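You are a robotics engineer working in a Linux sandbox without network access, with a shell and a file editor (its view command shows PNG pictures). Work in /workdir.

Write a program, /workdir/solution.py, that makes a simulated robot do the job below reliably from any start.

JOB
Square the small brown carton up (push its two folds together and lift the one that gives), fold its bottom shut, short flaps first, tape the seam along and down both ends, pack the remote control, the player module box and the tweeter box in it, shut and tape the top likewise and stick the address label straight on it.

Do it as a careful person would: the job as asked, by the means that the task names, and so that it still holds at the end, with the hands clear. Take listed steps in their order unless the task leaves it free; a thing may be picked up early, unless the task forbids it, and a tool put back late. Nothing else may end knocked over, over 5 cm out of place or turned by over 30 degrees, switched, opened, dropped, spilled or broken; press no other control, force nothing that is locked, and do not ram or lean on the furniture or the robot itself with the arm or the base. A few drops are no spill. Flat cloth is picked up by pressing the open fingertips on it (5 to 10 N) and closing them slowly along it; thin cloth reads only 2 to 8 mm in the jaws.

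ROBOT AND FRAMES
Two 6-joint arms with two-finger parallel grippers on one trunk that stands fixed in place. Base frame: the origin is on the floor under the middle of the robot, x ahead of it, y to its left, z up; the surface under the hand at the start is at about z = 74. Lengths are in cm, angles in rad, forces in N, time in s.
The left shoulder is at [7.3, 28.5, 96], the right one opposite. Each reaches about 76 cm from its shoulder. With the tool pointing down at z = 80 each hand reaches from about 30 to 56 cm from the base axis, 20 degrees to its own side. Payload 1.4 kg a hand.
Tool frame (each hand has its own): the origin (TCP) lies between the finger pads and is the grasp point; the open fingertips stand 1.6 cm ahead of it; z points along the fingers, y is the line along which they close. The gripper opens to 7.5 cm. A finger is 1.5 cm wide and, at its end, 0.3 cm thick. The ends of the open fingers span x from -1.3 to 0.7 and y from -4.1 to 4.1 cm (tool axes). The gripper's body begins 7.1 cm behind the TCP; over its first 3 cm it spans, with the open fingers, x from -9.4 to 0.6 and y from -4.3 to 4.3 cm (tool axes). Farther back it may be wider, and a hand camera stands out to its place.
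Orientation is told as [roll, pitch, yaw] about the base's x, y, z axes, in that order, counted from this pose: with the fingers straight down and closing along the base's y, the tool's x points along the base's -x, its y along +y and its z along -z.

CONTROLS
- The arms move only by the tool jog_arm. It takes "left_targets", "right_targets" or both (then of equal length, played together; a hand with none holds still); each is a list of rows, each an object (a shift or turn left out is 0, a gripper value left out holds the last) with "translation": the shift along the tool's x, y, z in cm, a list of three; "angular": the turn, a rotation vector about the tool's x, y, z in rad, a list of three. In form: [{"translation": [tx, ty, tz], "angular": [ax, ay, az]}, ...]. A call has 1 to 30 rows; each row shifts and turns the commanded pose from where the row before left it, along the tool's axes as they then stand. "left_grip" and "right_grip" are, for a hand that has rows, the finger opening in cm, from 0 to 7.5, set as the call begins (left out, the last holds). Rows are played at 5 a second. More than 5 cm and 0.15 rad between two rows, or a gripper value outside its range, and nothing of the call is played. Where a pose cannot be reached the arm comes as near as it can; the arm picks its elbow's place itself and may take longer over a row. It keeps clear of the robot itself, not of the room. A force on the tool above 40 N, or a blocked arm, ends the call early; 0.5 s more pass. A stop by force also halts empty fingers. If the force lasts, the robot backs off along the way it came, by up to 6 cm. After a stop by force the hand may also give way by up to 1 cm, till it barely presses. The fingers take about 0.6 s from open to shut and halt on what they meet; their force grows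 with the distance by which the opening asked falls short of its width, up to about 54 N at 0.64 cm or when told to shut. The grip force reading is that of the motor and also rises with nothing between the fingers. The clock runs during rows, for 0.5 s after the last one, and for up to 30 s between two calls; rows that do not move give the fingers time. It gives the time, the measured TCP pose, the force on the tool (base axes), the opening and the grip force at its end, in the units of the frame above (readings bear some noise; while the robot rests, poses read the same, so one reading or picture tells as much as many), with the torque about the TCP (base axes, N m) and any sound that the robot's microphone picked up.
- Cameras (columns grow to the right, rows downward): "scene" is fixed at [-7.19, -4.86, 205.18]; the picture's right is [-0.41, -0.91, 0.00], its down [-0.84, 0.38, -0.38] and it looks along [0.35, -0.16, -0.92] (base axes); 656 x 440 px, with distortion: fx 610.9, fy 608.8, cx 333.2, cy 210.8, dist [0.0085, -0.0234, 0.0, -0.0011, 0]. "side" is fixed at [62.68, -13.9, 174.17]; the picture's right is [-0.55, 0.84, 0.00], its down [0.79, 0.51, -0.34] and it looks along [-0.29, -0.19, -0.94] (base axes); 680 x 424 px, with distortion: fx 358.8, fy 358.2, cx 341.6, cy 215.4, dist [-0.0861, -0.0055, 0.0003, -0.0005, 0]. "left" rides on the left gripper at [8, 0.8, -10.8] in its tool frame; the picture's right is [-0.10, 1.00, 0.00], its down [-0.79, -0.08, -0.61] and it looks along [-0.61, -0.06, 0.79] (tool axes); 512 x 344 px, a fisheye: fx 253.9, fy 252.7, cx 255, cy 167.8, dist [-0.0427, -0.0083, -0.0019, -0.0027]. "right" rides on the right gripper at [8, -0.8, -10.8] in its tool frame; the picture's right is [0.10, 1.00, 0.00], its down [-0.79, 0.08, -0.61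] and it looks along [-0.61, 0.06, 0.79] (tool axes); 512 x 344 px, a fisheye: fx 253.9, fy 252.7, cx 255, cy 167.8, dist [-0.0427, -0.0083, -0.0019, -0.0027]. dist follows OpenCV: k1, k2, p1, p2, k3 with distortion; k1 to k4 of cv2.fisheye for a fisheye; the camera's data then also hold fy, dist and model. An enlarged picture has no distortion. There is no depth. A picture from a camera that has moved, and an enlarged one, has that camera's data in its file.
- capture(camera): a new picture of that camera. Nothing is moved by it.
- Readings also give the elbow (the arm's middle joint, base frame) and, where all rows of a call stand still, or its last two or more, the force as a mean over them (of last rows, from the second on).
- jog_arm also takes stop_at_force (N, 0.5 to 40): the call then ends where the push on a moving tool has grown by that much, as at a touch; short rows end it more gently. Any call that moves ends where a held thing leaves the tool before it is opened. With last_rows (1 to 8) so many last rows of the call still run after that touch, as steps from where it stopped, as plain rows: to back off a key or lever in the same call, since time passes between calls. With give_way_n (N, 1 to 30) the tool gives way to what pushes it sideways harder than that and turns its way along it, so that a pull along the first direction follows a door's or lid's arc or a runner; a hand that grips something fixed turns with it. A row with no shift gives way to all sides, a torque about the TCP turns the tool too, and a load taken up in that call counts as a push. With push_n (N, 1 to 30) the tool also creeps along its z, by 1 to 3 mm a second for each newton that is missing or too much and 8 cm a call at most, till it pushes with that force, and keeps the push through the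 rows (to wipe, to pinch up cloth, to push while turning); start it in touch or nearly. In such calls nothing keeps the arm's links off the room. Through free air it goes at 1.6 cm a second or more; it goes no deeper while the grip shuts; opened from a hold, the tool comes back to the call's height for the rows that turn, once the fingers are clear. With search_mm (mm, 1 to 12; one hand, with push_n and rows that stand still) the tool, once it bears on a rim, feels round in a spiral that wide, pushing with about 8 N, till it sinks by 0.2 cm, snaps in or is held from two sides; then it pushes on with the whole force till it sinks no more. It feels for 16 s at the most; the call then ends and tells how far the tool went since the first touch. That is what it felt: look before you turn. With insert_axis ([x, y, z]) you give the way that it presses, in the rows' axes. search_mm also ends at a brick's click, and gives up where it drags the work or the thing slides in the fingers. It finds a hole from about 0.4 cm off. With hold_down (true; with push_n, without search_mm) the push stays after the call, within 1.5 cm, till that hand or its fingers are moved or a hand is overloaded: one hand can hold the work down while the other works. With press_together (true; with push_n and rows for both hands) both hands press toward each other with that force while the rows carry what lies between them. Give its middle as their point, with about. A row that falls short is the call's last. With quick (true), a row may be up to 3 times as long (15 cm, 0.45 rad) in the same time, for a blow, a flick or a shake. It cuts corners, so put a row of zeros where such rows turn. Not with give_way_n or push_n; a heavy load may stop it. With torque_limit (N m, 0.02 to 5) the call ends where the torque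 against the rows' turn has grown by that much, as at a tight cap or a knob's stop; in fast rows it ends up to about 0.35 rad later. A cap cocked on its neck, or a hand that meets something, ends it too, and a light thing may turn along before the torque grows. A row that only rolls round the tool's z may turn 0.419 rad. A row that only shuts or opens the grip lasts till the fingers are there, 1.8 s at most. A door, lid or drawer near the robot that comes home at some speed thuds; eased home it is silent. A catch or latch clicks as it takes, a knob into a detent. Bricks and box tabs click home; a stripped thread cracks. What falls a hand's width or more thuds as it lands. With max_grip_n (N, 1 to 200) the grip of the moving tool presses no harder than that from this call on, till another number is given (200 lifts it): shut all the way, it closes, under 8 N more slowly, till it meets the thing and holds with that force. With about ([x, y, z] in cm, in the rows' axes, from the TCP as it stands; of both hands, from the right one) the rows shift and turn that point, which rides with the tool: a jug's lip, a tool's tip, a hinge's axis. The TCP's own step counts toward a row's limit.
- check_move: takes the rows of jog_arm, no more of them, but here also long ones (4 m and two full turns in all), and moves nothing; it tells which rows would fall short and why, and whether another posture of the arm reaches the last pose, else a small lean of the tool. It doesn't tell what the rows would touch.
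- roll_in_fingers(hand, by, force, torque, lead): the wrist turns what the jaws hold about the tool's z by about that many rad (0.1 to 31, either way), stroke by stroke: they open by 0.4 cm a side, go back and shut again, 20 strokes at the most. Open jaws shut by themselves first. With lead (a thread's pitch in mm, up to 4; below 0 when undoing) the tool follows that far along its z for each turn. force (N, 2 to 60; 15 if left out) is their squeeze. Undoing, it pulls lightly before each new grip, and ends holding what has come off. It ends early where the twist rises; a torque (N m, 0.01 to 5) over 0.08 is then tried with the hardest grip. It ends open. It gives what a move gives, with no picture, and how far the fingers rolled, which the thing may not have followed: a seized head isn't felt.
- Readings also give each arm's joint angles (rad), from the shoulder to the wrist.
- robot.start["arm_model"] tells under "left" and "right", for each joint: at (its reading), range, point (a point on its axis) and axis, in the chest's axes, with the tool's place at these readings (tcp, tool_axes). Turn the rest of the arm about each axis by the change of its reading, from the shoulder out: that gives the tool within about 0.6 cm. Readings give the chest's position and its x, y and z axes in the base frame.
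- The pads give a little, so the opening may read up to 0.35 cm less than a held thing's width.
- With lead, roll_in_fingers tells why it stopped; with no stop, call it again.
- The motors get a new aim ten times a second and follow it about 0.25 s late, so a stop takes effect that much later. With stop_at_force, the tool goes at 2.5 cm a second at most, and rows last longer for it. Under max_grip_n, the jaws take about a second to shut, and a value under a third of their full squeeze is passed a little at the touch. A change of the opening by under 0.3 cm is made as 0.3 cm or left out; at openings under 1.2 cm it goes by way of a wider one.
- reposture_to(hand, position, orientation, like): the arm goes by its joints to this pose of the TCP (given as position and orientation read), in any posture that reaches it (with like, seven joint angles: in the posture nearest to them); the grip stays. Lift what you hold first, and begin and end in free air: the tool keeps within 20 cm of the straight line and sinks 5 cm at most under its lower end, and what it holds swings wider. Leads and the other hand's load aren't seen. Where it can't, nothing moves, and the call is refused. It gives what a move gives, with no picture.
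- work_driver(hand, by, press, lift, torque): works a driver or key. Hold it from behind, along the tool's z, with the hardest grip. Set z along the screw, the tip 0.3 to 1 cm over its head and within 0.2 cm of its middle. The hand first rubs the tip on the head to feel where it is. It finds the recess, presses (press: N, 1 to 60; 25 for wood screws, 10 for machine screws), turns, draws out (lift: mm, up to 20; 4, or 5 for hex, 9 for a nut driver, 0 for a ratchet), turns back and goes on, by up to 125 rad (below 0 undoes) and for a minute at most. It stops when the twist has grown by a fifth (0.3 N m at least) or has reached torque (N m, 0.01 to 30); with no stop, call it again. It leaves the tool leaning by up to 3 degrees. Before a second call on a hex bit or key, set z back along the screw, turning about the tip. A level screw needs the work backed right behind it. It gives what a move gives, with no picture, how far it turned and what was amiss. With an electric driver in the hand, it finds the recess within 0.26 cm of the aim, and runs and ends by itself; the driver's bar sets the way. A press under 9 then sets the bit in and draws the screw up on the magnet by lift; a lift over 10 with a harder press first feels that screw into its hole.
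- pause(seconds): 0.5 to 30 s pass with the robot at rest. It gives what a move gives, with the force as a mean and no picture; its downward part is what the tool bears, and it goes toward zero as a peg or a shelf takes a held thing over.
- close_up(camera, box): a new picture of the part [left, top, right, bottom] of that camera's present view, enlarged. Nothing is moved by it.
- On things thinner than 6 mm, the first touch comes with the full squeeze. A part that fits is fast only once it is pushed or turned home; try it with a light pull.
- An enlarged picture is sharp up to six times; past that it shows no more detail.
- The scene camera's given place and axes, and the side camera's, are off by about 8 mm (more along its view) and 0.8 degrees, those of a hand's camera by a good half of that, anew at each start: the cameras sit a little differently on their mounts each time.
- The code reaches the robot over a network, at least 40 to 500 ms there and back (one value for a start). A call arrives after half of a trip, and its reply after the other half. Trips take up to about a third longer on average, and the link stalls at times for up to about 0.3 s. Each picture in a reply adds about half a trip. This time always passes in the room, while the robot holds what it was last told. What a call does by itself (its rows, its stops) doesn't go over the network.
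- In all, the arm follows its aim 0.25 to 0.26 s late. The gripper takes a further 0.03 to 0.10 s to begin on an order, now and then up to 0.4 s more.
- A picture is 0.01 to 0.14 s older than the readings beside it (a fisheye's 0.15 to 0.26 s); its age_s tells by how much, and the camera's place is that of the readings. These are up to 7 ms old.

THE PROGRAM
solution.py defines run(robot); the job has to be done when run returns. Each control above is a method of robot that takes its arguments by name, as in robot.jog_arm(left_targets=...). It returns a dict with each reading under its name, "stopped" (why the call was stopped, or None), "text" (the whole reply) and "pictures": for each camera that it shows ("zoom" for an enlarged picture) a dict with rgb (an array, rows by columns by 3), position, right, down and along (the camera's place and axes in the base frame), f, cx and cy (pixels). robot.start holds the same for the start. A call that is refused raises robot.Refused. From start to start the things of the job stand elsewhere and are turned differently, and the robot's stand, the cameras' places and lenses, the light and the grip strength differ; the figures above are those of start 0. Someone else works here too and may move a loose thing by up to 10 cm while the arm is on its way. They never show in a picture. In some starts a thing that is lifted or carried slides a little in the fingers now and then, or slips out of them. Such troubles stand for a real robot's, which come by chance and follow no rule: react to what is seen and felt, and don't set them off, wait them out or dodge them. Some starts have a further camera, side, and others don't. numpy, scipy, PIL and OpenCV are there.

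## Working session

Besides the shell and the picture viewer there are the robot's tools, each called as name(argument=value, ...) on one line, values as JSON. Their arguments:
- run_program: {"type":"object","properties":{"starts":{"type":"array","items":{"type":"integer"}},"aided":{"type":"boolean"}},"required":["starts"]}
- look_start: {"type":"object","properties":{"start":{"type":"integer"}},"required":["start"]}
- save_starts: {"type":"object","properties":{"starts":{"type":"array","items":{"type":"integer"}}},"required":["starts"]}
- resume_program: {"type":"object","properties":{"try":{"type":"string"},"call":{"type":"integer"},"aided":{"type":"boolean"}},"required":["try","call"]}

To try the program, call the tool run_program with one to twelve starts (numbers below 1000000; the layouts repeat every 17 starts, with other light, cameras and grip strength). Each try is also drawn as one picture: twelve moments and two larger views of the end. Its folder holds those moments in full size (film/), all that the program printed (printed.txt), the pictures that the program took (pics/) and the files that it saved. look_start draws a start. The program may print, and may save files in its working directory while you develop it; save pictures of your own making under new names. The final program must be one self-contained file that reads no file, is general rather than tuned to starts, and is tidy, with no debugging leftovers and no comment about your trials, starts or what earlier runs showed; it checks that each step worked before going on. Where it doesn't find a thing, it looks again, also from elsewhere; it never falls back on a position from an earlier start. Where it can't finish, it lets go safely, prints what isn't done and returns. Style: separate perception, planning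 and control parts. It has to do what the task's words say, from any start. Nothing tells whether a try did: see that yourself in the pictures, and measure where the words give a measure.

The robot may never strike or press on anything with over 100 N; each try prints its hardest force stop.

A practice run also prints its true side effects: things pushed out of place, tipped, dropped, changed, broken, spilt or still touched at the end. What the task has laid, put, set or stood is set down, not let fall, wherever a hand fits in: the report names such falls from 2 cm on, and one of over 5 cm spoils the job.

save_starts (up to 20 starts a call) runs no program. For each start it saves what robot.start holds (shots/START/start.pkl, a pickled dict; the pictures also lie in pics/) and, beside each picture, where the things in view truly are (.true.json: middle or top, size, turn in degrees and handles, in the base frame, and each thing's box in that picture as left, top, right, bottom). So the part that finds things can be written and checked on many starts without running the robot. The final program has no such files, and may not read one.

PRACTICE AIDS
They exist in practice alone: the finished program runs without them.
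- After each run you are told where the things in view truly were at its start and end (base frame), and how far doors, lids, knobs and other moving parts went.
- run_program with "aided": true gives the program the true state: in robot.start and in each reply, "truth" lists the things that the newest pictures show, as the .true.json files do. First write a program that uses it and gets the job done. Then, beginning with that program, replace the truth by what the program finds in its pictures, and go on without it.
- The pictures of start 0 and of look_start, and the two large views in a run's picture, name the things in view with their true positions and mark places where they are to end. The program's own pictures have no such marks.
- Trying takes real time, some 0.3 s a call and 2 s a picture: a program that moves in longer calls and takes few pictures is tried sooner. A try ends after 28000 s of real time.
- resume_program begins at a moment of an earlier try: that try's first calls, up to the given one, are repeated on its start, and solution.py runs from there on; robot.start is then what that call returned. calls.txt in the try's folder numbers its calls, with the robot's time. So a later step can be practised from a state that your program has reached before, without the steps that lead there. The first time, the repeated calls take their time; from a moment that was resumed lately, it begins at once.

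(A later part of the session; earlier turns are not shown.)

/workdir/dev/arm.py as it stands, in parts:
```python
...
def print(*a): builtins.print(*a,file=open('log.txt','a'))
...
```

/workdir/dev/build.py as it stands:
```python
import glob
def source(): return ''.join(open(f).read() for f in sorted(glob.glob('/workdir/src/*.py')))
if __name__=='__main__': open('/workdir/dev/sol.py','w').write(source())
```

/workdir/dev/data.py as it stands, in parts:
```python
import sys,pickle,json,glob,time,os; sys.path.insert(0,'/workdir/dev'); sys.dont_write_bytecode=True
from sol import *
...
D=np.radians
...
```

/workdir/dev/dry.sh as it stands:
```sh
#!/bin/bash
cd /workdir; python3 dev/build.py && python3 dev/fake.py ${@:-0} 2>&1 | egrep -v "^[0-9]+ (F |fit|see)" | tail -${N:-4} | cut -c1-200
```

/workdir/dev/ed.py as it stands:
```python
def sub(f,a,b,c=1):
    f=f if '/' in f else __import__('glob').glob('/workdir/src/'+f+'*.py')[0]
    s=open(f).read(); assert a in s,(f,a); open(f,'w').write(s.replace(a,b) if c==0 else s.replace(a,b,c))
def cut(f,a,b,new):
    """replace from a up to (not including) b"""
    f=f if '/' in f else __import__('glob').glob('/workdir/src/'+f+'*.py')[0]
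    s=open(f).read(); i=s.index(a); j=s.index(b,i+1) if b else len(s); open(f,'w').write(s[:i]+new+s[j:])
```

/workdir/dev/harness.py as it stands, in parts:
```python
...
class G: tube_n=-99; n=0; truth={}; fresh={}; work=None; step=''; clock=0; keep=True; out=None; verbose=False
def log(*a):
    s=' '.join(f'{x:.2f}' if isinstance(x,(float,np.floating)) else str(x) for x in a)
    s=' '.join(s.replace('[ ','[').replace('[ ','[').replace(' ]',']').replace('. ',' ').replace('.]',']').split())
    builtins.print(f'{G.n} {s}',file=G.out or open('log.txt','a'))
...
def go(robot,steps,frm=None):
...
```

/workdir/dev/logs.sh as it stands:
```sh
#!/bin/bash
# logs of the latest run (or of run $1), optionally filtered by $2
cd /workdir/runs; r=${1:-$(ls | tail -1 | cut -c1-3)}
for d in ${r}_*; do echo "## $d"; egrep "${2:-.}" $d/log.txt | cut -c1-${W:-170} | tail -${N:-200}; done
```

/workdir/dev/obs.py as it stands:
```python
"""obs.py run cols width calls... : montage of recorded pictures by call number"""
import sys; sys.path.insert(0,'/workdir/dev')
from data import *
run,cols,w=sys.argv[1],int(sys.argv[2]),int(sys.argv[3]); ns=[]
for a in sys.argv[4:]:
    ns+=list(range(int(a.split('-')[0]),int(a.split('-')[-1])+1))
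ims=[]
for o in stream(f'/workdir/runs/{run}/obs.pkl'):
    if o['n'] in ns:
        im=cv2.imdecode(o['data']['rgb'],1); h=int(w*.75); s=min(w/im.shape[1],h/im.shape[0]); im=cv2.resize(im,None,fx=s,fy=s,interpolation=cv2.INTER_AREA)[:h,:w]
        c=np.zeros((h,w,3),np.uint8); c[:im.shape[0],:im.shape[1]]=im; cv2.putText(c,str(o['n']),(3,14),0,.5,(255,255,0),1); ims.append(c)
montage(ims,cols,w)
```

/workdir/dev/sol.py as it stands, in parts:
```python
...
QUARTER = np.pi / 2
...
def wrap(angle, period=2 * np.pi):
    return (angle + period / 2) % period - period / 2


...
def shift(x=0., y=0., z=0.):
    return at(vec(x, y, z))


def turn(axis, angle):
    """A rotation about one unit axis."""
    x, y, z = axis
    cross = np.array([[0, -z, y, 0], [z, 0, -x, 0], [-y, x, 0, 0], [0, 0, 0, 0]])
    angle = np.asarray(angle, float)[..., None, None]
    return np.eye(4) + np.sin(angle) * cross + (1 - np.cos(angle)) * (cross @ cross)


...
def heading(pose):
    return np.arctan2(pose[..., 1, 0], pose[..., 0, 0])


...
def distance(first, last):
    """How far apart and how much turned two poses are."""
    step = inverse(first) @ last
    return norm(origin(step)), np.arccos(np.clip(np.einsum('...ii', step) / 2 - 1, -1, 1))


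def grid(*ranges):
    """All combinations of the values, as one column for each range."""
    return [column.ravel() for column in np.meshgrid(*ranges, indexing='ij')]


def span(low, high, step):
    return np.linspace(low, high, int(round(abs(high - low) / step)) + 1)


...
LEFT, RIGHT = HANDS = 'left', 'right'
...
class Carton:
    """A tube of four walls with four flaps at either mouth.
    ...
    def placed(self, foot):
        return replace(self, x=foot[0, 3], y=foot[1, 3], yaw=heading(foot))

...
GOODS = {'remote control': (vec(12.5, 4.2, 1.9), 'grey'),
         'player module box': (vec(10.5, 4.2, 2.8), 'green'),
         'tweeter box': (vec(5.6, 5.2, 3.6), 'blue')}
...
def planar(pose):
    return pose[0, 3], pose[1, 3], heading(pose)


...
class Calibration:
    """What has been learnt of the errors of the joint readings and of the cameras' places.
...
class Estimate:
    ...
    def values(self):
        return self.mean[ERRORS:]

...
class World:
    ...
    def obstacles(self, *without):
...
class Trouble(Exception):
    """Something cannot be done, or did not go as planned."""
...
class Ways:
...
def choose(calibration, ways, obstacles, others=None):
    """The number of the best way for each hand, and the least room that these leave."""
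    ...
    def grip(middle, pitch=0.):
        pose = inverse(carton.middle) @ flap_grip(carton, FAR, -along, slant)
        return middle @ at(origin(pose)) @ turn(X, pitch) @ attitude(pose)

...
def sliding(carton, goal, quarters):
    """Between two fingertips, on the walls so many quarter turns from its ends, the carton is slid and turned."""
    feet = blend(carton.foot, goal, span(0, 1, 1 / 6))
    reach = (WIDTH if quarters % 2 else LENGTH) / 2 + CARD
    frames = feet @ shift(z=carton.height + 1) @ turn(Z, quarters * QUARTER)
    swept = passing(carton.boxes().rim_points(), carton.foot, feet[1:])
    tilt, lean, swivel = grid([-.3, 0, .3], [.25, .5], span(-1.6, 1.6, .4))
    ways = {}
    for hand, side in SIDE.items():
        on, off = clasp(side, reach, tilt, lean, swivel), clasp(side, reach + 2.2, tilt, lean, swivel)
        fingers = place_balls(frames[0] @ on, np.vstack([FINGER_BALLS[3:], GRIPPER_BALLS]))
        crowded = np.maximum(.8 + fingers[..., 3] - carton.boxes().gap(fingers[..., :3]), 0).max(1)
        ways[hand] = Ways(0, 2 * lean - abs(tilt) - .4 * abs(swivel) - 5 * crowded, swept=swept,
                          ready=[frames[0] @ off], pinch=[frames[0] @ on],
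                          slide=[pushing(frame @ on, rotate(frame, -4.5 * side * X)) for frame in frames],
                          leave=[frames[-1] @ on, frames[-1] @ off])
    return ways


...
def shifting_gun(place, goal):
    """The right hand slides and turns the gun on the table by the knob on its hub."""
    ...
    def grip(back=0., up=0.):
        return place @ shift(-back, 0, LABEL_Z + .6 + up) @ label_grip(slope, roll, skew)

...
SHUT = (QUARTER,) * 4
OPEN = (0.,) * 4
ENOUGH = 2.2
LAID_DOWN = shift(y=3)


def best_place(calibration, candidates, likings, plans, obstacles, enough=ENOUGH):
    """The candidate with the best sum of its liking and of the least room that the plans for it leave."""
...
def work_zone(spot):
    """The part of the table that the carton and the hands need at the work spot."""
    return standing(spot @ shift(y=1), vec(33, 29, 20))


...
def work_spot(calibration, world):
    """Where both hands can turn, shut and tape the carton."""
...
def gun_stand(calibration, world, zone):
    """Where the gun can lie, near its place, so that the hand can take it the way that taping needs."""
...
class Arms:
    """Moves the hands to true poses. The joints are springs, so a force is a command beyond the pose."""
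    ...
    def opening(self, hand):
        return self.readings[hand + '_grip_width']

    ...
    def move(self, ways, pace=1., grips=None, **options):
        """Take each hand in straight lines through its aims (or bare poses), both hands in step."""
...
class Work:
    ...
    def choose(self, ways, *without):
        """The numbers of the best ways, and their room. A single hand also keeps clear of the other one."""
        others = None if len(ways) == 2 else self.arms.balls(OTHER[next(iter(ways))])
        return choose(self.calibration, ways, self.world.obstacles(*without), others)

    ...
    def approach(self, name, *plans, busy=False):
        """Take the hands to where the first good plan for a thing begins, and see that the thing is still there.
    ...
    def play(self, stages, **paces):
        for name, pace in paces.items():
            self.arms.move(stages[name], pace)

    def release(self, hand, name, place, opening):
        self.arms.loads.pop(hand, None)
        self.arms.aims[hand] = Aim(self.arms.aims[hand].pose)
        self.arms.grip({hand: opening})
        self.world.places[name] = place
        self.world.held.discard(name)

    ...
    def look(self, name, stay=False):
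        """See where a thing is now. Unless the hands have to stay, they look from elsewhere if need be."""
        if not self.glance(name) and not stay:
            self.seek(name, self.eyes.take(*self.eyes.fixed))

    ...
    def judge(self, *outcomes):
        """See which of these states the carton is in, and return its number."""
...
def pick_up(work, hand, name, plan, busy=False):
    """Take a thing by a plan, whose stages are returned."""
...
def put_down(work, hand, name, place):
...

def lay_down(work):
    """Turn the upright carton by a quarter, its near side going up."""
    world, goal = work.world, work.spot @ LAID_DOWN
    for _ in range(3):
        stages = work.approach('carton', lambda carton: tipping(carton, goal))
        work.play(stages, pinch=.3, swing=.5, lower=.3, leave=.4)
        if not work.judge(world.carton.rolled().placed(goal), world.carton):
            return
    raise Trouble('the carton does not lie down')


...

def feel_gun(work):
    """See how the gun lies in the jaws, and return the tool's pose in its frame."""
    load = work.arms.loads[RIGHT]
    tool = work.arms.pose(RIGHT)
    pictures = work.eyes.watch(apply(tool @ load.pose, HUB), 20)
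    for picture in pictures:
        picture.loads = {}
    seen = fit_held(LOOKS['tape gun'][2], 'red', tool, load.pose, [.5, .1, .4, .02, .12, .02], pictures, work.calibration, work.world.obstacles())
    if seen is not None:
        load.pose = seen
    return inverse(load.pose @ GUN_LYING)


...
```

resume_program(try="057_start13", call=218, aided=true)

```text
start 13: the program ran to its end; ended at 364 s after 59 calls; force stops 0; side effects: none; picture: runs/059_start13/film.png
truly, at the start (base frame, cm): remote control middle [49.3, -3.3, 74.9], turned 35.0 degrees; small brown carton inside top [38.9, -20.3, 81.3], turned -116.0 degrees; player module box middle [54.9, 6.9, 75.4], turned 176.0 degrees; tweeter box middle [67.2, 10.1, 75.8], turned -76.0 degrees; address label middle [70.3, -0.8, 81.5], turned -118.0 degrees; small brown carton back bottom flap middle [29.1, -31.1, 75.1], turned to 0.0 degrees (shut 90.0, open 0.0); small brown carton back wall middle [36.6, -34.7, 75.1], turned to 178.0 degrees (shut 90.0, open 0.0); small brown carton front bottom flap middle [35.2, -18.5, 74.2], turned to 0.0 degrees (shut 90.0, open 0.0); small brown carton left bottom flap middle [36.8, -15.9, 74.8], turned to 0.0 degrees (shut 90.0, open 0.0); small brown carton left wall middle [44.0, -19.4, 74.8], turned to 2.0 degrees (shut 90.0, open 0.0); small brown carton back top flap middle [44.2, -38.4, 75.1], turned to 0.0 degrees (shut 90.0, open 0.0); small brown carton front top flap middle [50.3, -25.8, 74.2], turned to 0.0 degrees (shut 90.0, open 0.0); small brown carton left top flap middle [51.2, -22.9, 74.8], turned to 0.0 degrees (shut 90.0, open 0.0); red tape gun middle [17.7, -51.4, 76.9], turned -17.0 degrees; carton leaflet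 middle [52.1, -55.2, 87.3], turned -125.0 degrees
truly, at the end (base frame, cm): small brown carton middle [32.2, -17.3, 85.9], turned -97.0 degrees; remote control middle [65.4, -24.1, 74.9], turned -63.0 degrees; small brown carton inside top [39.4, -18.1, 90.1], turned -97.0 degrees; player module box middle [54.9, 6.9, 75.4], turned 176.0 degrees; tweeter box middle [67.2, 10.1, 75.8], turned -76.0 degrees; address label middle [70.3, -0.8, 81.5], turned -118.0 degrees; small brown carton left bottom flap middle [40.1, -11.6, 90.3], turned to 90.0 degrees (shut 90.0, open 0.0); small brown carton left wall middle [40.5, -8.0, 85.9], turned to 89.4 degrees (shut 90.0, open 0.0); small brown carton front bottom flap middle [35.8, -17.7, 90.7], turned to 90.3 degrees (shut 90.0, open 0.0); small brown carton right bottom flap middle [38.6, -24.7, 90.3], turned to 90.0 degrees (shut 90.0, open 0.0); small brown carton back bottom flap middle [42.9, -18.6, 90.7], turned to 90.4 degrees (shut 90.0, open 0.0); small brown carton right wall middle [38.2, -28.3, 85.9], turned to 89.4 degrees (shut 90.0, open 0.0); small brown carton back wall middle [46.5, -19.1, 85.9], turned to 90.6 degrees (shut 90.0, open 0.0); small brown carton left top flap middle [40.5, -8.1, 77.9], turned to 0.3 degrees (shut 90.0, open 0.0); small brown carton front top flap middle [32.2, -17.3, 77.5], turned to -0.5 degrees (shut 90.0, open 0.0); small brown carton right top flap middle [38.2, -28.3, 77.9], turned to -0.0 degrees (shut 90.0, open 0.0)
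truly, parts that move: small brown carton back bottom flap turns from 90 (shut) to 0 (open) degrees: 0 at the start, 0 to 90.4 on the way, 90.4 at the end; small brown carton back wall turns from 90 (shut) to 0 (open) degrees: 178 at the start, 90.6 to 178 on the way, 90.6 at the end; small brown carton front bottom flap turns from 90 (shut) to 0 (open) degrees: 0 at the start, 0 to 90.3 on the way, 90.3 at the end; small brown carton left bottom flap turns from 90 (shut) to 0 (open) degrees: 0 at the start, 0 to 90.1 on the way, 90 at the end; small brown carton left wall turns from 90 (shut) to 0 (open) degrees: 2 at the start, 2 to 89.4 on the way, 89.4 at the end; small brown carton back top flap turns from 90 (shut) to 0 (open) degrees: 0 at the start, 0 to 1.9 on the way, 1.9 at the end; small brown carton front top flap turns from 90 (shut) to 0 (open) degrees: 0 at the start, -3.1 to 0 on the way, -0.5 at the end; small brown carton left top flap turns from 90 (shut) to 0 (open) degrees: 0 at the start, 0 to 0.3 on the way, 0.3 at the end
```

```bash
cd /workdir && dev/logs.sh
```

```text
## 059_start13
218 == pre t=281 cpu=0
218 == tape t=281 cpu=0
224 lower [39.5 -18.2 11.9] y-96 r90 Kb90 Fb90 Lb90 Rb90 r [-0.1 -0.2 0]
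229 grip [39.5 -18.2 11.9] y-96 r90 Kb90 Fb90 Lb90 Rb90 r [-0 -0.1 0.1]
230 lift [39.5 -18.2 11.9] y-96 r90 Kb90 Fb90 Lb90 Rb90 r [-0.1 -0 0.2]
234 held [0.3 0 -0.4] [0.1 -1.7 0.3] [-0 0.2 0.2]
239 fit lescsi 0.43 [0.2 -0.2 -0.4] sh89 [90 90 90 90]
243 held [-0.4 -0 -0.2] [-0.2 -1.9 0.5] [-0.2 -0.1 -0.3]
244 ready [39.5 -18.2 11.9] y-96 r90 Kb90 Fb90 Lb90 Rb90 r [0 -0.2 -0.3]
245 touch [39.5 -18.2 11.9] y-97 r90 Kb90 Fb89 Lb90 Rb90 r [0.3 -0.1 -0.2] l [0.4 -1 1.1]
249 TEXT heard: rip
249 [39.5 -18.2 11.9] y-97 r90 Kb90 Fb89 Lb90 Rb90 r [0.3 -0.1 0.1] l [0.3 -1 1.1]
250 [39.5 -18.2 11.9] y-96 r90 Kb90 Fb90 Lb90 Rb90 r [0.1 0.1 -0.1] l [0.2 -0.9 1.1]
251 [39.5 -18.2 11.9] y-96 r90 Kb90 Fb90 Lb90 Rb90 r [-0.9 0.5 1.4] l [0.2 -0.9 1.1]
252 [39.5 -18.2 11.9] y-96 r90 Kb90 Fb90 Lb90 Rb90 r [-0.7 0.3 0.6] l [0.2 -0.9 1.1]
253 climb [39.5 -18.2 11.9] y-96 r90 Kb90 Fb90 Lb90 Rb90 r [-0.7 0.1 0.2] l [0.2 -0.9 1.1]
254 TEXT heard: rip
254 [39.7 -18.2 11.9] y-97 r90 Kb90 Fb90 Ft-3 Lb90 Rb90 r [-0.8 0.1 0.9]
255 TEXT heard: rip
255 press [39.7 -18.2 11.9] y-97 r90 Kb90 Fb90 Ft-3 Lb90 Rb90 r [-0.4 0.3 1.1]
260 TEXT heard: rip, rip
260 roll [39.4 -18.1 11.9] y-97 r90 Kb90 Fb90 Lb90 Rb90 r [-0.7 0.4 1]
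264 TEXT heard: snap
264 cut Kb90 Fb90 Lb90 Rb90 r [0 0.1 -0]
270 set_down Kb90 Fb90 Lb90 Rb90 r [0.2 0.1 0.5]
271 grip Kb90 Fb90 Lb90 Rb90 r [0.4 0.1 0.5]
272 leave Kb90 Fb90 Lb90 Rb90 r [-0 0 -0]
272 == look t=358 cpu=3
277 == end t=363 cpu=3
```

```bash
cd /workdir && python3 dev/obs.py 059_start13 3 420 247 248 258 263 266 274 275 276 277
```

```text
(no output)
```

View /workdir/tmp/a.png

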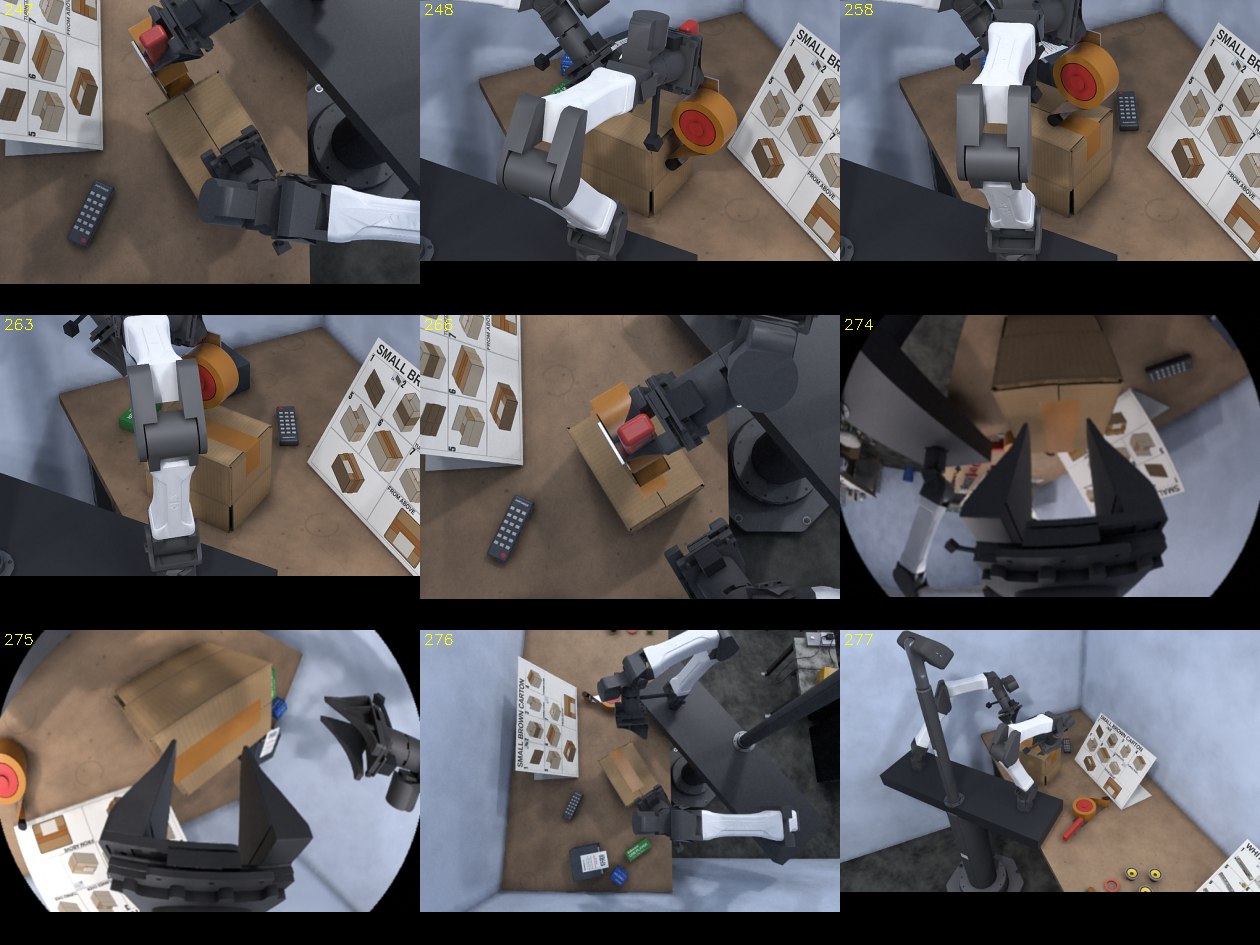

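```bash
cd /workdir && cat > tmp/e.py <<'E'
import sys; sys.path.insert(0,'/workdir/dev')
from ed import *
sub('g_','''def lay_down(work):''','''def slide(work, goal, quarters=0):
    stages = work.approach('carton', lambda carton: sliding(carton, goal, quarters))
    work.play(stages, pinch=.4, slide=.45, leave=.6)
    work.judge(work.world.carton.placed(goal), work.world.carton)


def turn_about(work):
    """Turn the shut carton end for end, in strokes."""
    world = work.world
    for _ in range(7):
        turned = wrap(world.carton.yaw - heading(work.spot) - QUARTER) + QUARTER
        strokes = [stroke for stroke in HALF_TURN if stroke[0] > turned + .3]
        if not strokes:
            world.carton = replace(world.carton, yaw=wrap(world.carton.yaw + np.pi))
            return
        slide(work, work.spot @ turn(Z, strokes[0][0]), strokes[0][1])
    raise Trouble('the carton does not turn')


def lay_down(work):''')
sub('d3',"LAID_DOWN = shift(y=3)\n","""LAID_DOWN = shift(y=3)
# The strokes that turn the carton end for end: the angle reached, and the walls that are pinched.
HALF_TURN = (.87, 0), (2.27, -1), (np.pi, -2)
""")
sub('g_',"def feel_gun(",'''def hold_lid(work):
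    work.lid = work.approach('carton', pressing)
    work.play(work.lid, lower=.5, press=.5)


def feel_gun(''')
E
python3 tmp/e.py
cat > solution.py <<'E'
import sys; sys.path.insert(0,'/workdir/dev')
from harness import *
G.show=('slide','swing','roll','press','touch','down','up2'); G.abort=True; G.split=('down.swing',); G.snap=()
def run(robot): go(robot,[('about',turn_about),('hold',hold_lid),('tape2',lay_strip),('down',lay_down),('up2',stand_up)],frm=('059_start13','end'))
E
N=8 dev/dry.sh 13
cat > tmp/s7.py <<'E'
import sys; sys.path.insert(0,'/workdir/dev')
from data import *
_,w,_=pickle.load(open('runs/059_start13/state_end.pkl','rb'))
c=w.world.carton; a=0
for b,q in HALF_TURN:
    print(choose(w.calibration,sliding(c.placed(w.spot@turn(Z,a)),w.spot@turn(Z,b),q),w.world.obstacles('carton'))); a=b
E
python3 tmp/s7.py
```

```text
-- 13
277 == about t=0 cpu=1
290 == hold t=407 cpu=1
293 == tape2 t=413 cpu=1
311 == down t=477 cpu=2
319 == up2 t=499 cpu=2
327 == end t=522 cpu=2
({'left': np.int64(31), 'right': np.int64(41)}, np.float64(3.0))
({'left': np.int64(53), 'right': np.int64(50)}, np.float64(1.7925727420644577))
({'left': np.int64(44), 'right': np.int64(32)}, np.float64(-0.5968197057601756))
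```

```bash
cd /workdir && cat tmp/s6.py | cut -c1-200; cat > tmp/s7.py <<'E'
import sys; sys.path.insert(0,'/workdir/dev')
from data import *
W=pickle.load(open('tmp/worlds.pkl','rb')); cal=Calibration()
if os.path.exists('tmp/spots2.pkl'): S=pickle.load(open('tmp/spots2.pkl','rb'))
else: S={n:work_spot(cal,W[n]) for n in range(17)}; pickle.dump(S,open('tmp/spots2.pkl','wb'))
A=[-60,-45,-30,0,30,45,60,75]
print(A)
for n in range(17):
    s=S[n]; o=W[n].obstacles('carton',*GOODS); out=[]
    for q in(0,-1):
        r=[]
        for a in A:
            f=s@turn(Z,D(a)-q*QUARTER)
            r.append(min(choose(cal,sliding(Carton(*planar(f),True,flaps=SHUT+fl),f,q),o)[1] for fl in(OPEN,SHUT)))
        out.append(' '.join('%4.1f'%x for x in r))
    print('%2d'%n,'%.0f %.0f %.0f'%(s[0,3],s[1,3],np.degrees(heading(s))),' | '.join(out))
E
time python3 tmp/s7.py
```

```text
import sys; sys.path.insert(0,'dev')
from data import *
from multiprocessing import Pool
W=pickle.load(open('/workdir/tmp/worlds.pkl','rb')); cal=Calibration()
f3=lambda P:'%3.0f %3.0f %4.0f'%(P[0,3],P[1,3],np.degrees(heading(P)))
def one(n):
    w=W[n]; t=time.process_time(); s=work_spot(cal,w); g=squaring_spot(cal,w,s); t=time.process_time()-t; o=w.obstacles('carton',*GOODS); c=w.carton; up=Carton(*planar(s),True,flaps=SHUT+OPEN)
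    r=lambda ways:'%4.1f'%choose(cal,ways,o)[1]
    print('%2d'%n,f3(c.foot),'|',f3(g),r(squeezing(c.placed(g))),r(bending(replace(c,shear=.6).placed(g@shift(-1.2)))),r(raising(replace(c,shear=QUARTER).placed(g@shift(-7)),s)),'|',f3(s),r(tipping(up
    return plan_view(w,[(c.placed(g).boxes(),(255,0,255)),(up.boxes(),(0,120,255))],n,2)
with Pool(2) as p: montage(p.map(one,range(17),1),6,220)
[-60, -45, -30, 0, 30, 45, 60, 75]
 0 42 -16 -95 -5.4 -1.0  2.7  3.0  3.0  3.0  1.2 -0.5 | -4.0 -0.3  3.0  3.0  3.0  3.0  2.3  0.9
 1 40 -14 -95 -2.7  0.4  3.0  3.0  3.0  3.0  2.0  0.2 | -1.3  0.2  2.9  3.0  3.0  3.0  3.0  0.4
 2 40 -14 -95 -2.7  0.4  3.0  3.0  3.0  3.0  2.0  0.2 | -1.3  0.2  2.9  3.0  3.0  3.0  3.0  0.4
 3 40 -24 -100 -10.1 -5.7 -1.7  3.0  3.0  3.0  1.5  0.3 | -8.8 -5.2 -1.6  3.0  2.7  3.0  3.0  0.6
 4 40 -22 -95 -7.4 -3.0  1.0  3.0  3.0  2.8  0.8 -0.3 | -6.2 -4.0  1.3  3.0  3.0  3.0  2.6 -0.0
 5 42 -4 -90  0.1  2.5  3.0  2.8  1.9  1.8 -1.6 -1.7 |  0.1  3.0  3.0  2.4  2.1  1.7  0.7 -1.5
 6 40 -24 -90 -7.2 -3.8  2.5  3.0  3.0  2.5  1.2 -1.6 | -6.4 -3.4  2.3  3.0  3.0  3.0  1.5  0.1
 7 34 -16 -95  0.7  1.7  2.8  3.0  3.0  3.0  2.1  0.4 | -0.1  3.0  3.0  2.2  3.0  3.0  2.7  0.7
 8 38 -20 -95 -4.7 -0.8  1.3  3.0  3.0  3.0  2.4  0.6 | -3.5 -1.3  3.0  2.5  3.0  3.0  1.2  1.4
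 9 40 -14 -95 -2.7  0.4  3.0  3.0  3.0  3.0  2.0  0.2 | -1.3  0.2  2.9  3.0  3.0  3.0  3.0  0.4
10 40 -14 -95 -2.7  0.4  3.0  3.0  3.0  3.0  2.0  0.2 | -1.3  0.2  2.9  3.0  3.0  3.0  3.0  0.4
11 40 -14 -95 -2.7  0.4  3.0  3.0  3.0  3.0  2.0  0.2 | -1.3  0.2  2.9  3.0  3.0  3.0  3.0  0.4
12 40 -14 -95 -2.7  0.4  3.0  3.0  3.0  3.0  2.0  0.2 | -1.3  0.2  2.9  3.0  3.0  3.0  3.0  0.4
13 42 -14 -95 -4.3  0.1  3.0  3.0  3.0  3.0  1.3 -0.6 | -2.9 -0.2  3.0  3.0  3.0  3.0  2.4  0.9
14 42 -16 -95 -5.4 -1.0  2.7  3.0  3.0  3.0  1.2 -0.5 | -4.0 -0.3  3.0  3.0  3.0  3.0  2.3  0.9
15 30 -16 -90 -0.5  1.2  2.3  3.0  2.3  1.4  0.4 -0.9 |  0.8  1.2  1.2  3.0  1.2  1.4  1.5  0.8
16 42 -14 -95 -4.3  0.1  2.3  3.0  2.6  2.6  1.3 -0.6 | -2.9 -0.2  3.0  2.7  3.0  3.0  2.4  0.9
real	1m56.626s
user	1m50.323s
sys	0m5.894s
```

```bash
cd /workdir && cat > tmp/e.py <<'E'
import sys; sys.path.insert(0,'/workdir/dev')
from ed import *
sub('d2',"grid([-.3, 0, .3], [.25, .5], span(-1.6, 1.6, .4))","grid(span(-.8, .8, .27), [.25, .5], span(-1.6, 1.6, .4))")
E
python3 tmp/e.py; python3 dev/build.py; cat > tmp/s7.py <<'E'
import sys; sys.path.insert(0,'/workdir/dev')
from data import *
W=pickle.load(open('tmp/worlds.pkl','rb')); cal=Calibration(); S=pickle.load(open('tmp/spots2.pkl','rb'))
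for n in (0,1,3,4,5,6,7,8,13,15,16):
    s=S[n]; o=W[n].obstacles('carton',*GOODS); out=[]
    for H in(((50,0),(130,-1),(180,-2)),((55,0),(140,-1),(180,-2)),((60,0),(100,-1),(150,-1),(180,-2))):
        r=[]; a=0
        for b,q in H:
            r.append(min(choose(cal,sliding(Carton(*planar(s@turn(Z,D(a))),True,flaps=SHUT+fl),s@turn(Z,D(b)),q),o)[1] for fl in(OPEN,SHUT))); a=b
        out.append(' '.join('%4.1f'%x for x in r))
    print('%2d'%n,'%.0f %.0f %.0f'%(s[0,3],s[1,3],np.degrees(heading(s))),' | '.join(out))
E
time python3 tmp/s7.py
```

```text
 0 42 -16 -95  3.0  3.0  3.0 |  3.0  2.7  3.0 |  3.0  3.0  3.0  3.0
 1 40 -14 -95  3.0  3.0  3.0 |  3.0  2.6  3.0 |  2.6  3.0  3.0  3.0
 3 40 -24 -100  2.4  1.7  0.6 |  2.1  1.0  3.0 |  1.9  3.0  2.1  3.0
 4 40 -22 -95  3.0  1.2  2.8 |  2.9  1.5  3.0 |  2.7  3.0  2.9  3.0
 5 42 -4 -90  1.3  2.3  2.6 |  0.1  1.9  2.8 |  0.7  2.4  2.4  2.8
 6 40 -24 -90  2.9  0.9  2.9 |  2.6  0.6  2.9 |  2.7  2.8  2.7  3.0
 7 34 -16 -95  2.6  1.5  2.0 |  3.0  1.5  1.6 |  2.0  2.2  2.7  2.2
 8 38 -20 -95  3.0  1.3  1.5 |  2.7  0.7  1.5 |  2.7  1.4  1.5  1.8
13 42 -14 -95  3.0  2.6  3.0 |  3.0  2.5  3.0 |  3.0  3.0  2.8  3.0
15 30 -16 -90  1.0  1.2  0.8 |  0.6  0.8  2.0 |  0.5  1.4  0.5  2.8
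16 42 -14 -95  2.9  2.6  2.0 |  2.7  2.5  2.5 |  2.5  2.5  2.6  2.5
real	0m9.211s
user	0m8.490s
sys	0m0.916s
```

resume_program(try="059_start13", call=277, aided=true)

```text
start 13: the program ran to its end; ended at 445 s after 57 calls; force stops 0; side effects: none; picture: runs/060_start13/film.png
truly, at the start (base frame, cm): remote control middle [49.3, -3.3, 74.9], turned 35.0 degrees; small brown carton inside top [38.9, -20.3, 81.3], turned -116.0 degrees; player module box middle [54.9, 6.9, 75.4], turned 176.0 degrees; tweeter box middle [67.2, 10.1, 75.8], turned -76.0 degrees; address label middle [70.3, -0.8, 81.5], turned -118.0 degrees; small brown carton back bottom flap middle [29.1, -31.1, 75.1], turned to 0.0 degrees (shut 90.0, open 0.0); small brown carton back wall middle [36.6, -34.7, 75.1], turned to 178.0 degrees (shut 90.0, open 0.0); small brown carton front bottom flap middle [35.2, -18.5, 74.2], turned to 0.0 degrees (shut 90.0, open 0.0); small brown carton left bottom flap middle [36.8, -15.9, 74.8], turned to 0.0 degrees (shut 90.0, open 0.0); small brown carton left wall middle [44.0, -19.4, 74.8], turned to 2.0 degrees (shut 90.0, open 0.0); small brown carton back top flap middle [44.2, -38.4, 75.1], turned to 0.0 degrees (shut 90.0, open 0.0); small brown carton front top flap middle [50.3, -25.8, 74.2], turned to 0.0 degrees (shut 90.0, open 0.0); small brown carton left top flap middle [51.2, -22.9, 74.8], turned to 0.0 degrees (shut 90.0, open 0.0); red tape gun middle [17.7, -51.4, 76.9], turned -17.0 degrees; carton leaflet middle [52.1, -55.2, 87.3], turned -125.0 degrees
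truly, at the end (base frame, cm): small brown carton middle [47.0, -18.8, 85.9], turned 87.0 degrees; remote control middle [65.4, -24.1, 74.9], turned -63.0 degrees; small brown carton inside top [39.9, -18.5, 90.1], turned 87.0 degrees; player module box middle [54.9, 6.9, 75.4], turned 176.0 degrees; tweeter box middle [67.2, 10.1, 75.8], turned -76.0 degrees; address label middle [70.3, -0.8, 81.5], turned -118.0 degrees; small brown carton right bottom flap middle [40.2, -11.8, 90.3], turned to 90.0 degrees (shut 90.0, open 0.0); small brown carton back bottom flap middle [36.3, -18.1, 90.7], turned to 90.3 degrees (shut 90.0, open 0.0); small brown carton front bottom flap middle [43.5, -18.7, 90.7], turned to 90.3 degrees (shut 90.0, open 0.0); small brown carton right wall middle [40.4, -8.2, 85.9], turned to 89.4 degrees (shut 90.0, open 0.0); red tape gun middle [18.5, -51.7, 76.9], turned -9.0 degrees; small brown carton back wall middle [32.7, -18.0, 85.9], turned to 90.6 degrees (shut 90.0, open 0.0); small brown carton left bottom flap middle [39.5, -25.0, 90.3], turned to 90.0 degrees (shut 90.0, open 0.0); small brown carton right top flap middle [40.4, -8.2, 77.9], turned to -0.0 degrees (shut 90.0, open 0.0); small brown carton back top flap middle [32.7, -18.0, 77.5], turned to 0.6 degrees (shut 90.0, open 0.0); small brown carton front top flap middle [47.0, -18.8, 77.5], turned to 0.2 degrees (shut 90.0, open 0.0)
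truly, parts that move: small brown carton back bottom flap turns from 90 (shut) to 0 (open) degrees: 0 at the start, 0 to 90.4 on the way, 90.3 at the end; small brown carton back wall turns from 90 (shut) to 0 (open) degrees: 178 at the start, 90.6 to 178 on the way, 90.6 at the end; small brown carton front bottom flap turns from 90 (shut) to 0 (open) degrees: 0 at the start, 0 to 90.3 on the way, 90.3 at the end; small brown carton left bottom flap turns from 90 (shut) to 0 (open) degrees: 0 at the start, 0 to 90.1 on the way, 90 at the end; small brown carton left wall turns from 90 (shut) to 0 (open) degrees: 2 at the start, 2 to 89.4 on the way, 89.4 at the end; small brown carton back top flap turns from 90 (shut) to 0 (open) degrees: 0 at the start, 0 to 0.7 on the way, 0.6 at the end; small brown carton front top flap turns from 90 (shut) to 0 (open) degrees: 0 at the start, -3.1 to 0.2 on the way, 0.2 at the end; small brown carton left top flap turns from 90 (shut) to 0 (open) degrees: 0 at the start, 0 to 0.3 on the way, 0.3 at the end
```

```bash
cd /workdir && dev/logs.sh
```

```text
## 060_start13
277 == about t=365 cpu=0
284 slide [39.8 -18.1 11.9] y-46 r90 Kb90 Fb90 Lb90 Rb90 l [-0.2 -0.2 -0.2] r [0.1 0.1 -0.2]
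289 fit leriscsi 0.16 [1.4 0.6 -47.1] sh89 [90 90 90 90]
297 slide [39.8 -18 12.1] y28 r89 Kb90 Fb90 Lb90 Rb90 l [-0.1 0.5 -0.1] r [-0.1 -0.5 -0.3]
302 fit leriscsi 0.28 [-0.5 -0.1 -67.4] sh89 [90 90 90 90]
309 slide [39.8 -18.4 11.9] y87 r90 Kb90 Fb90 Lb90 Rb90 l [-0.5 0.2 -0.7] r [-0 -0.6 -0.3]
314 fit leriscsi 0.17 [-0.3 0.2 -67.4] sh90 [90 90 90 90]
314 == hold t=419 cpu=5
321 press [39.8 -18.4 11.9] y87 r90 Kb90 Fb90 Lb90 Rb90 l [0.6 -0.1 1.2]
321 == tape2 t=430 cpu=6
334 TEXT stopped in row 5 (right hand): the held thing left the tool; the commanded pose is now the measured one
334 FAIL Trouble a move was stopped (stopped in row 5 (right hand): the held thing left the tool; the commanded pose is now the measured one) lay_strip:2357 pick_up:2148 
334 == fail t=445 cpu=7
```

```bash
cd /workdir && cat > tmp/e.py <<'E'
import sys; sys.path.insert(0,'/workdir/dev')
from ed import *
sub('g_',"def hold_lid(",'''def shift_gun(work, goal):
    arms, places = work.arms, work.world.places
    for _ in range(4):
        apart, turned = distance(places['tape gun'], goal)
        if apart < 2 and turned < .15:
            return
        stages = work.approach('tape gun', lambda place: shifting_gun(place, goal))
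        work.play(stages, lower=.4)
        arms.grip({RIGHT: 0}, 30)
        work.play(stages, slide=.4)
        work.release(RIGHT, 'tape gun', goal, 5)
        work.play(stages, leave=.7)
        work.look('tape gun')
    raise Trouble('the tape gun cannot be shifted')


def hold_lid(''')
E
python3 tmp/e.py
cat >> dev/harness.py <<'E'
_grip0=Arms.grip
def grip_(self,o,force=200):
    _grip0(self,o,force)
    if 'width' in G.show and not any(o.values()): log('width',*[self.opening(h) for h in o],*[self.readings.get(h+'_grip_force') for h in o])
Arms.grip=grip_
E
cat > solution.py <<'E'
import sys; sys.path.insert(0,'/workdir/dev')
from harness import *
G.show=('width',); G.abort=True
def stand(w):
    w.spot=pickle.load(open('/workdir/tmp/spots2.pkl','rb'))[1]
    g=gun_stand(w.calibration,w.world,work_zone(w.spot)); log('stand',np.array(planar(w.world.places['tape gun'])),np.array(planar(g))); shift_gun(w,g)
def lifts(w):
    home=w.world.places['tape gun']
    for i in range(5):
        try:
            pick_up(w,RIGHT,'tape gun',taking_gun); feel_gun(w)
            P=w.arms.aims[RIGHT].pose; w.arms.move({RIGHT:[shift(5,0,2)@P,P]},1); feel_gun(w)
            put_down(w,RIGHT,'tape gun',home)
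        except Trouble as e:
            if 'left the' not in str(e): raise
            w.release(RIGHT,'tape gun',home,5); w.look('tape gun')
def run(robot): go(robot,[('survey',survey),('stand',stand),('lifts',lifts)])
E
N=40 dev/dry.sh 2 7 16 4 13 0 3 6 9 10 12 14 | egrep "stand \[|FAIL|--"
```

```text
0 stand [14.3 -51.4 -0.5] [14.2 -52.3 -0.2]
-- 3
0 stand [12 -69.8 -0.9] [11.3 -71.5 -0.4]
-- 6
0 stand [9.7 -53.8 -1.2] [8.2 -56.2 -0.4]
-- 9
0 stand [39 -42 0] [39.9 -47.6 0.5]
-- 10
0 stand [16.3 -58.5 -0.9] [15.6 -60.2 -0.4]
-- 12
0 stand [39.8 -39.8 0.1] [36.2 -48.6 0.4]
-- 14
0 stand [7.1 -57.1 -0.9] [6.6 -57.9 -0.6]
```

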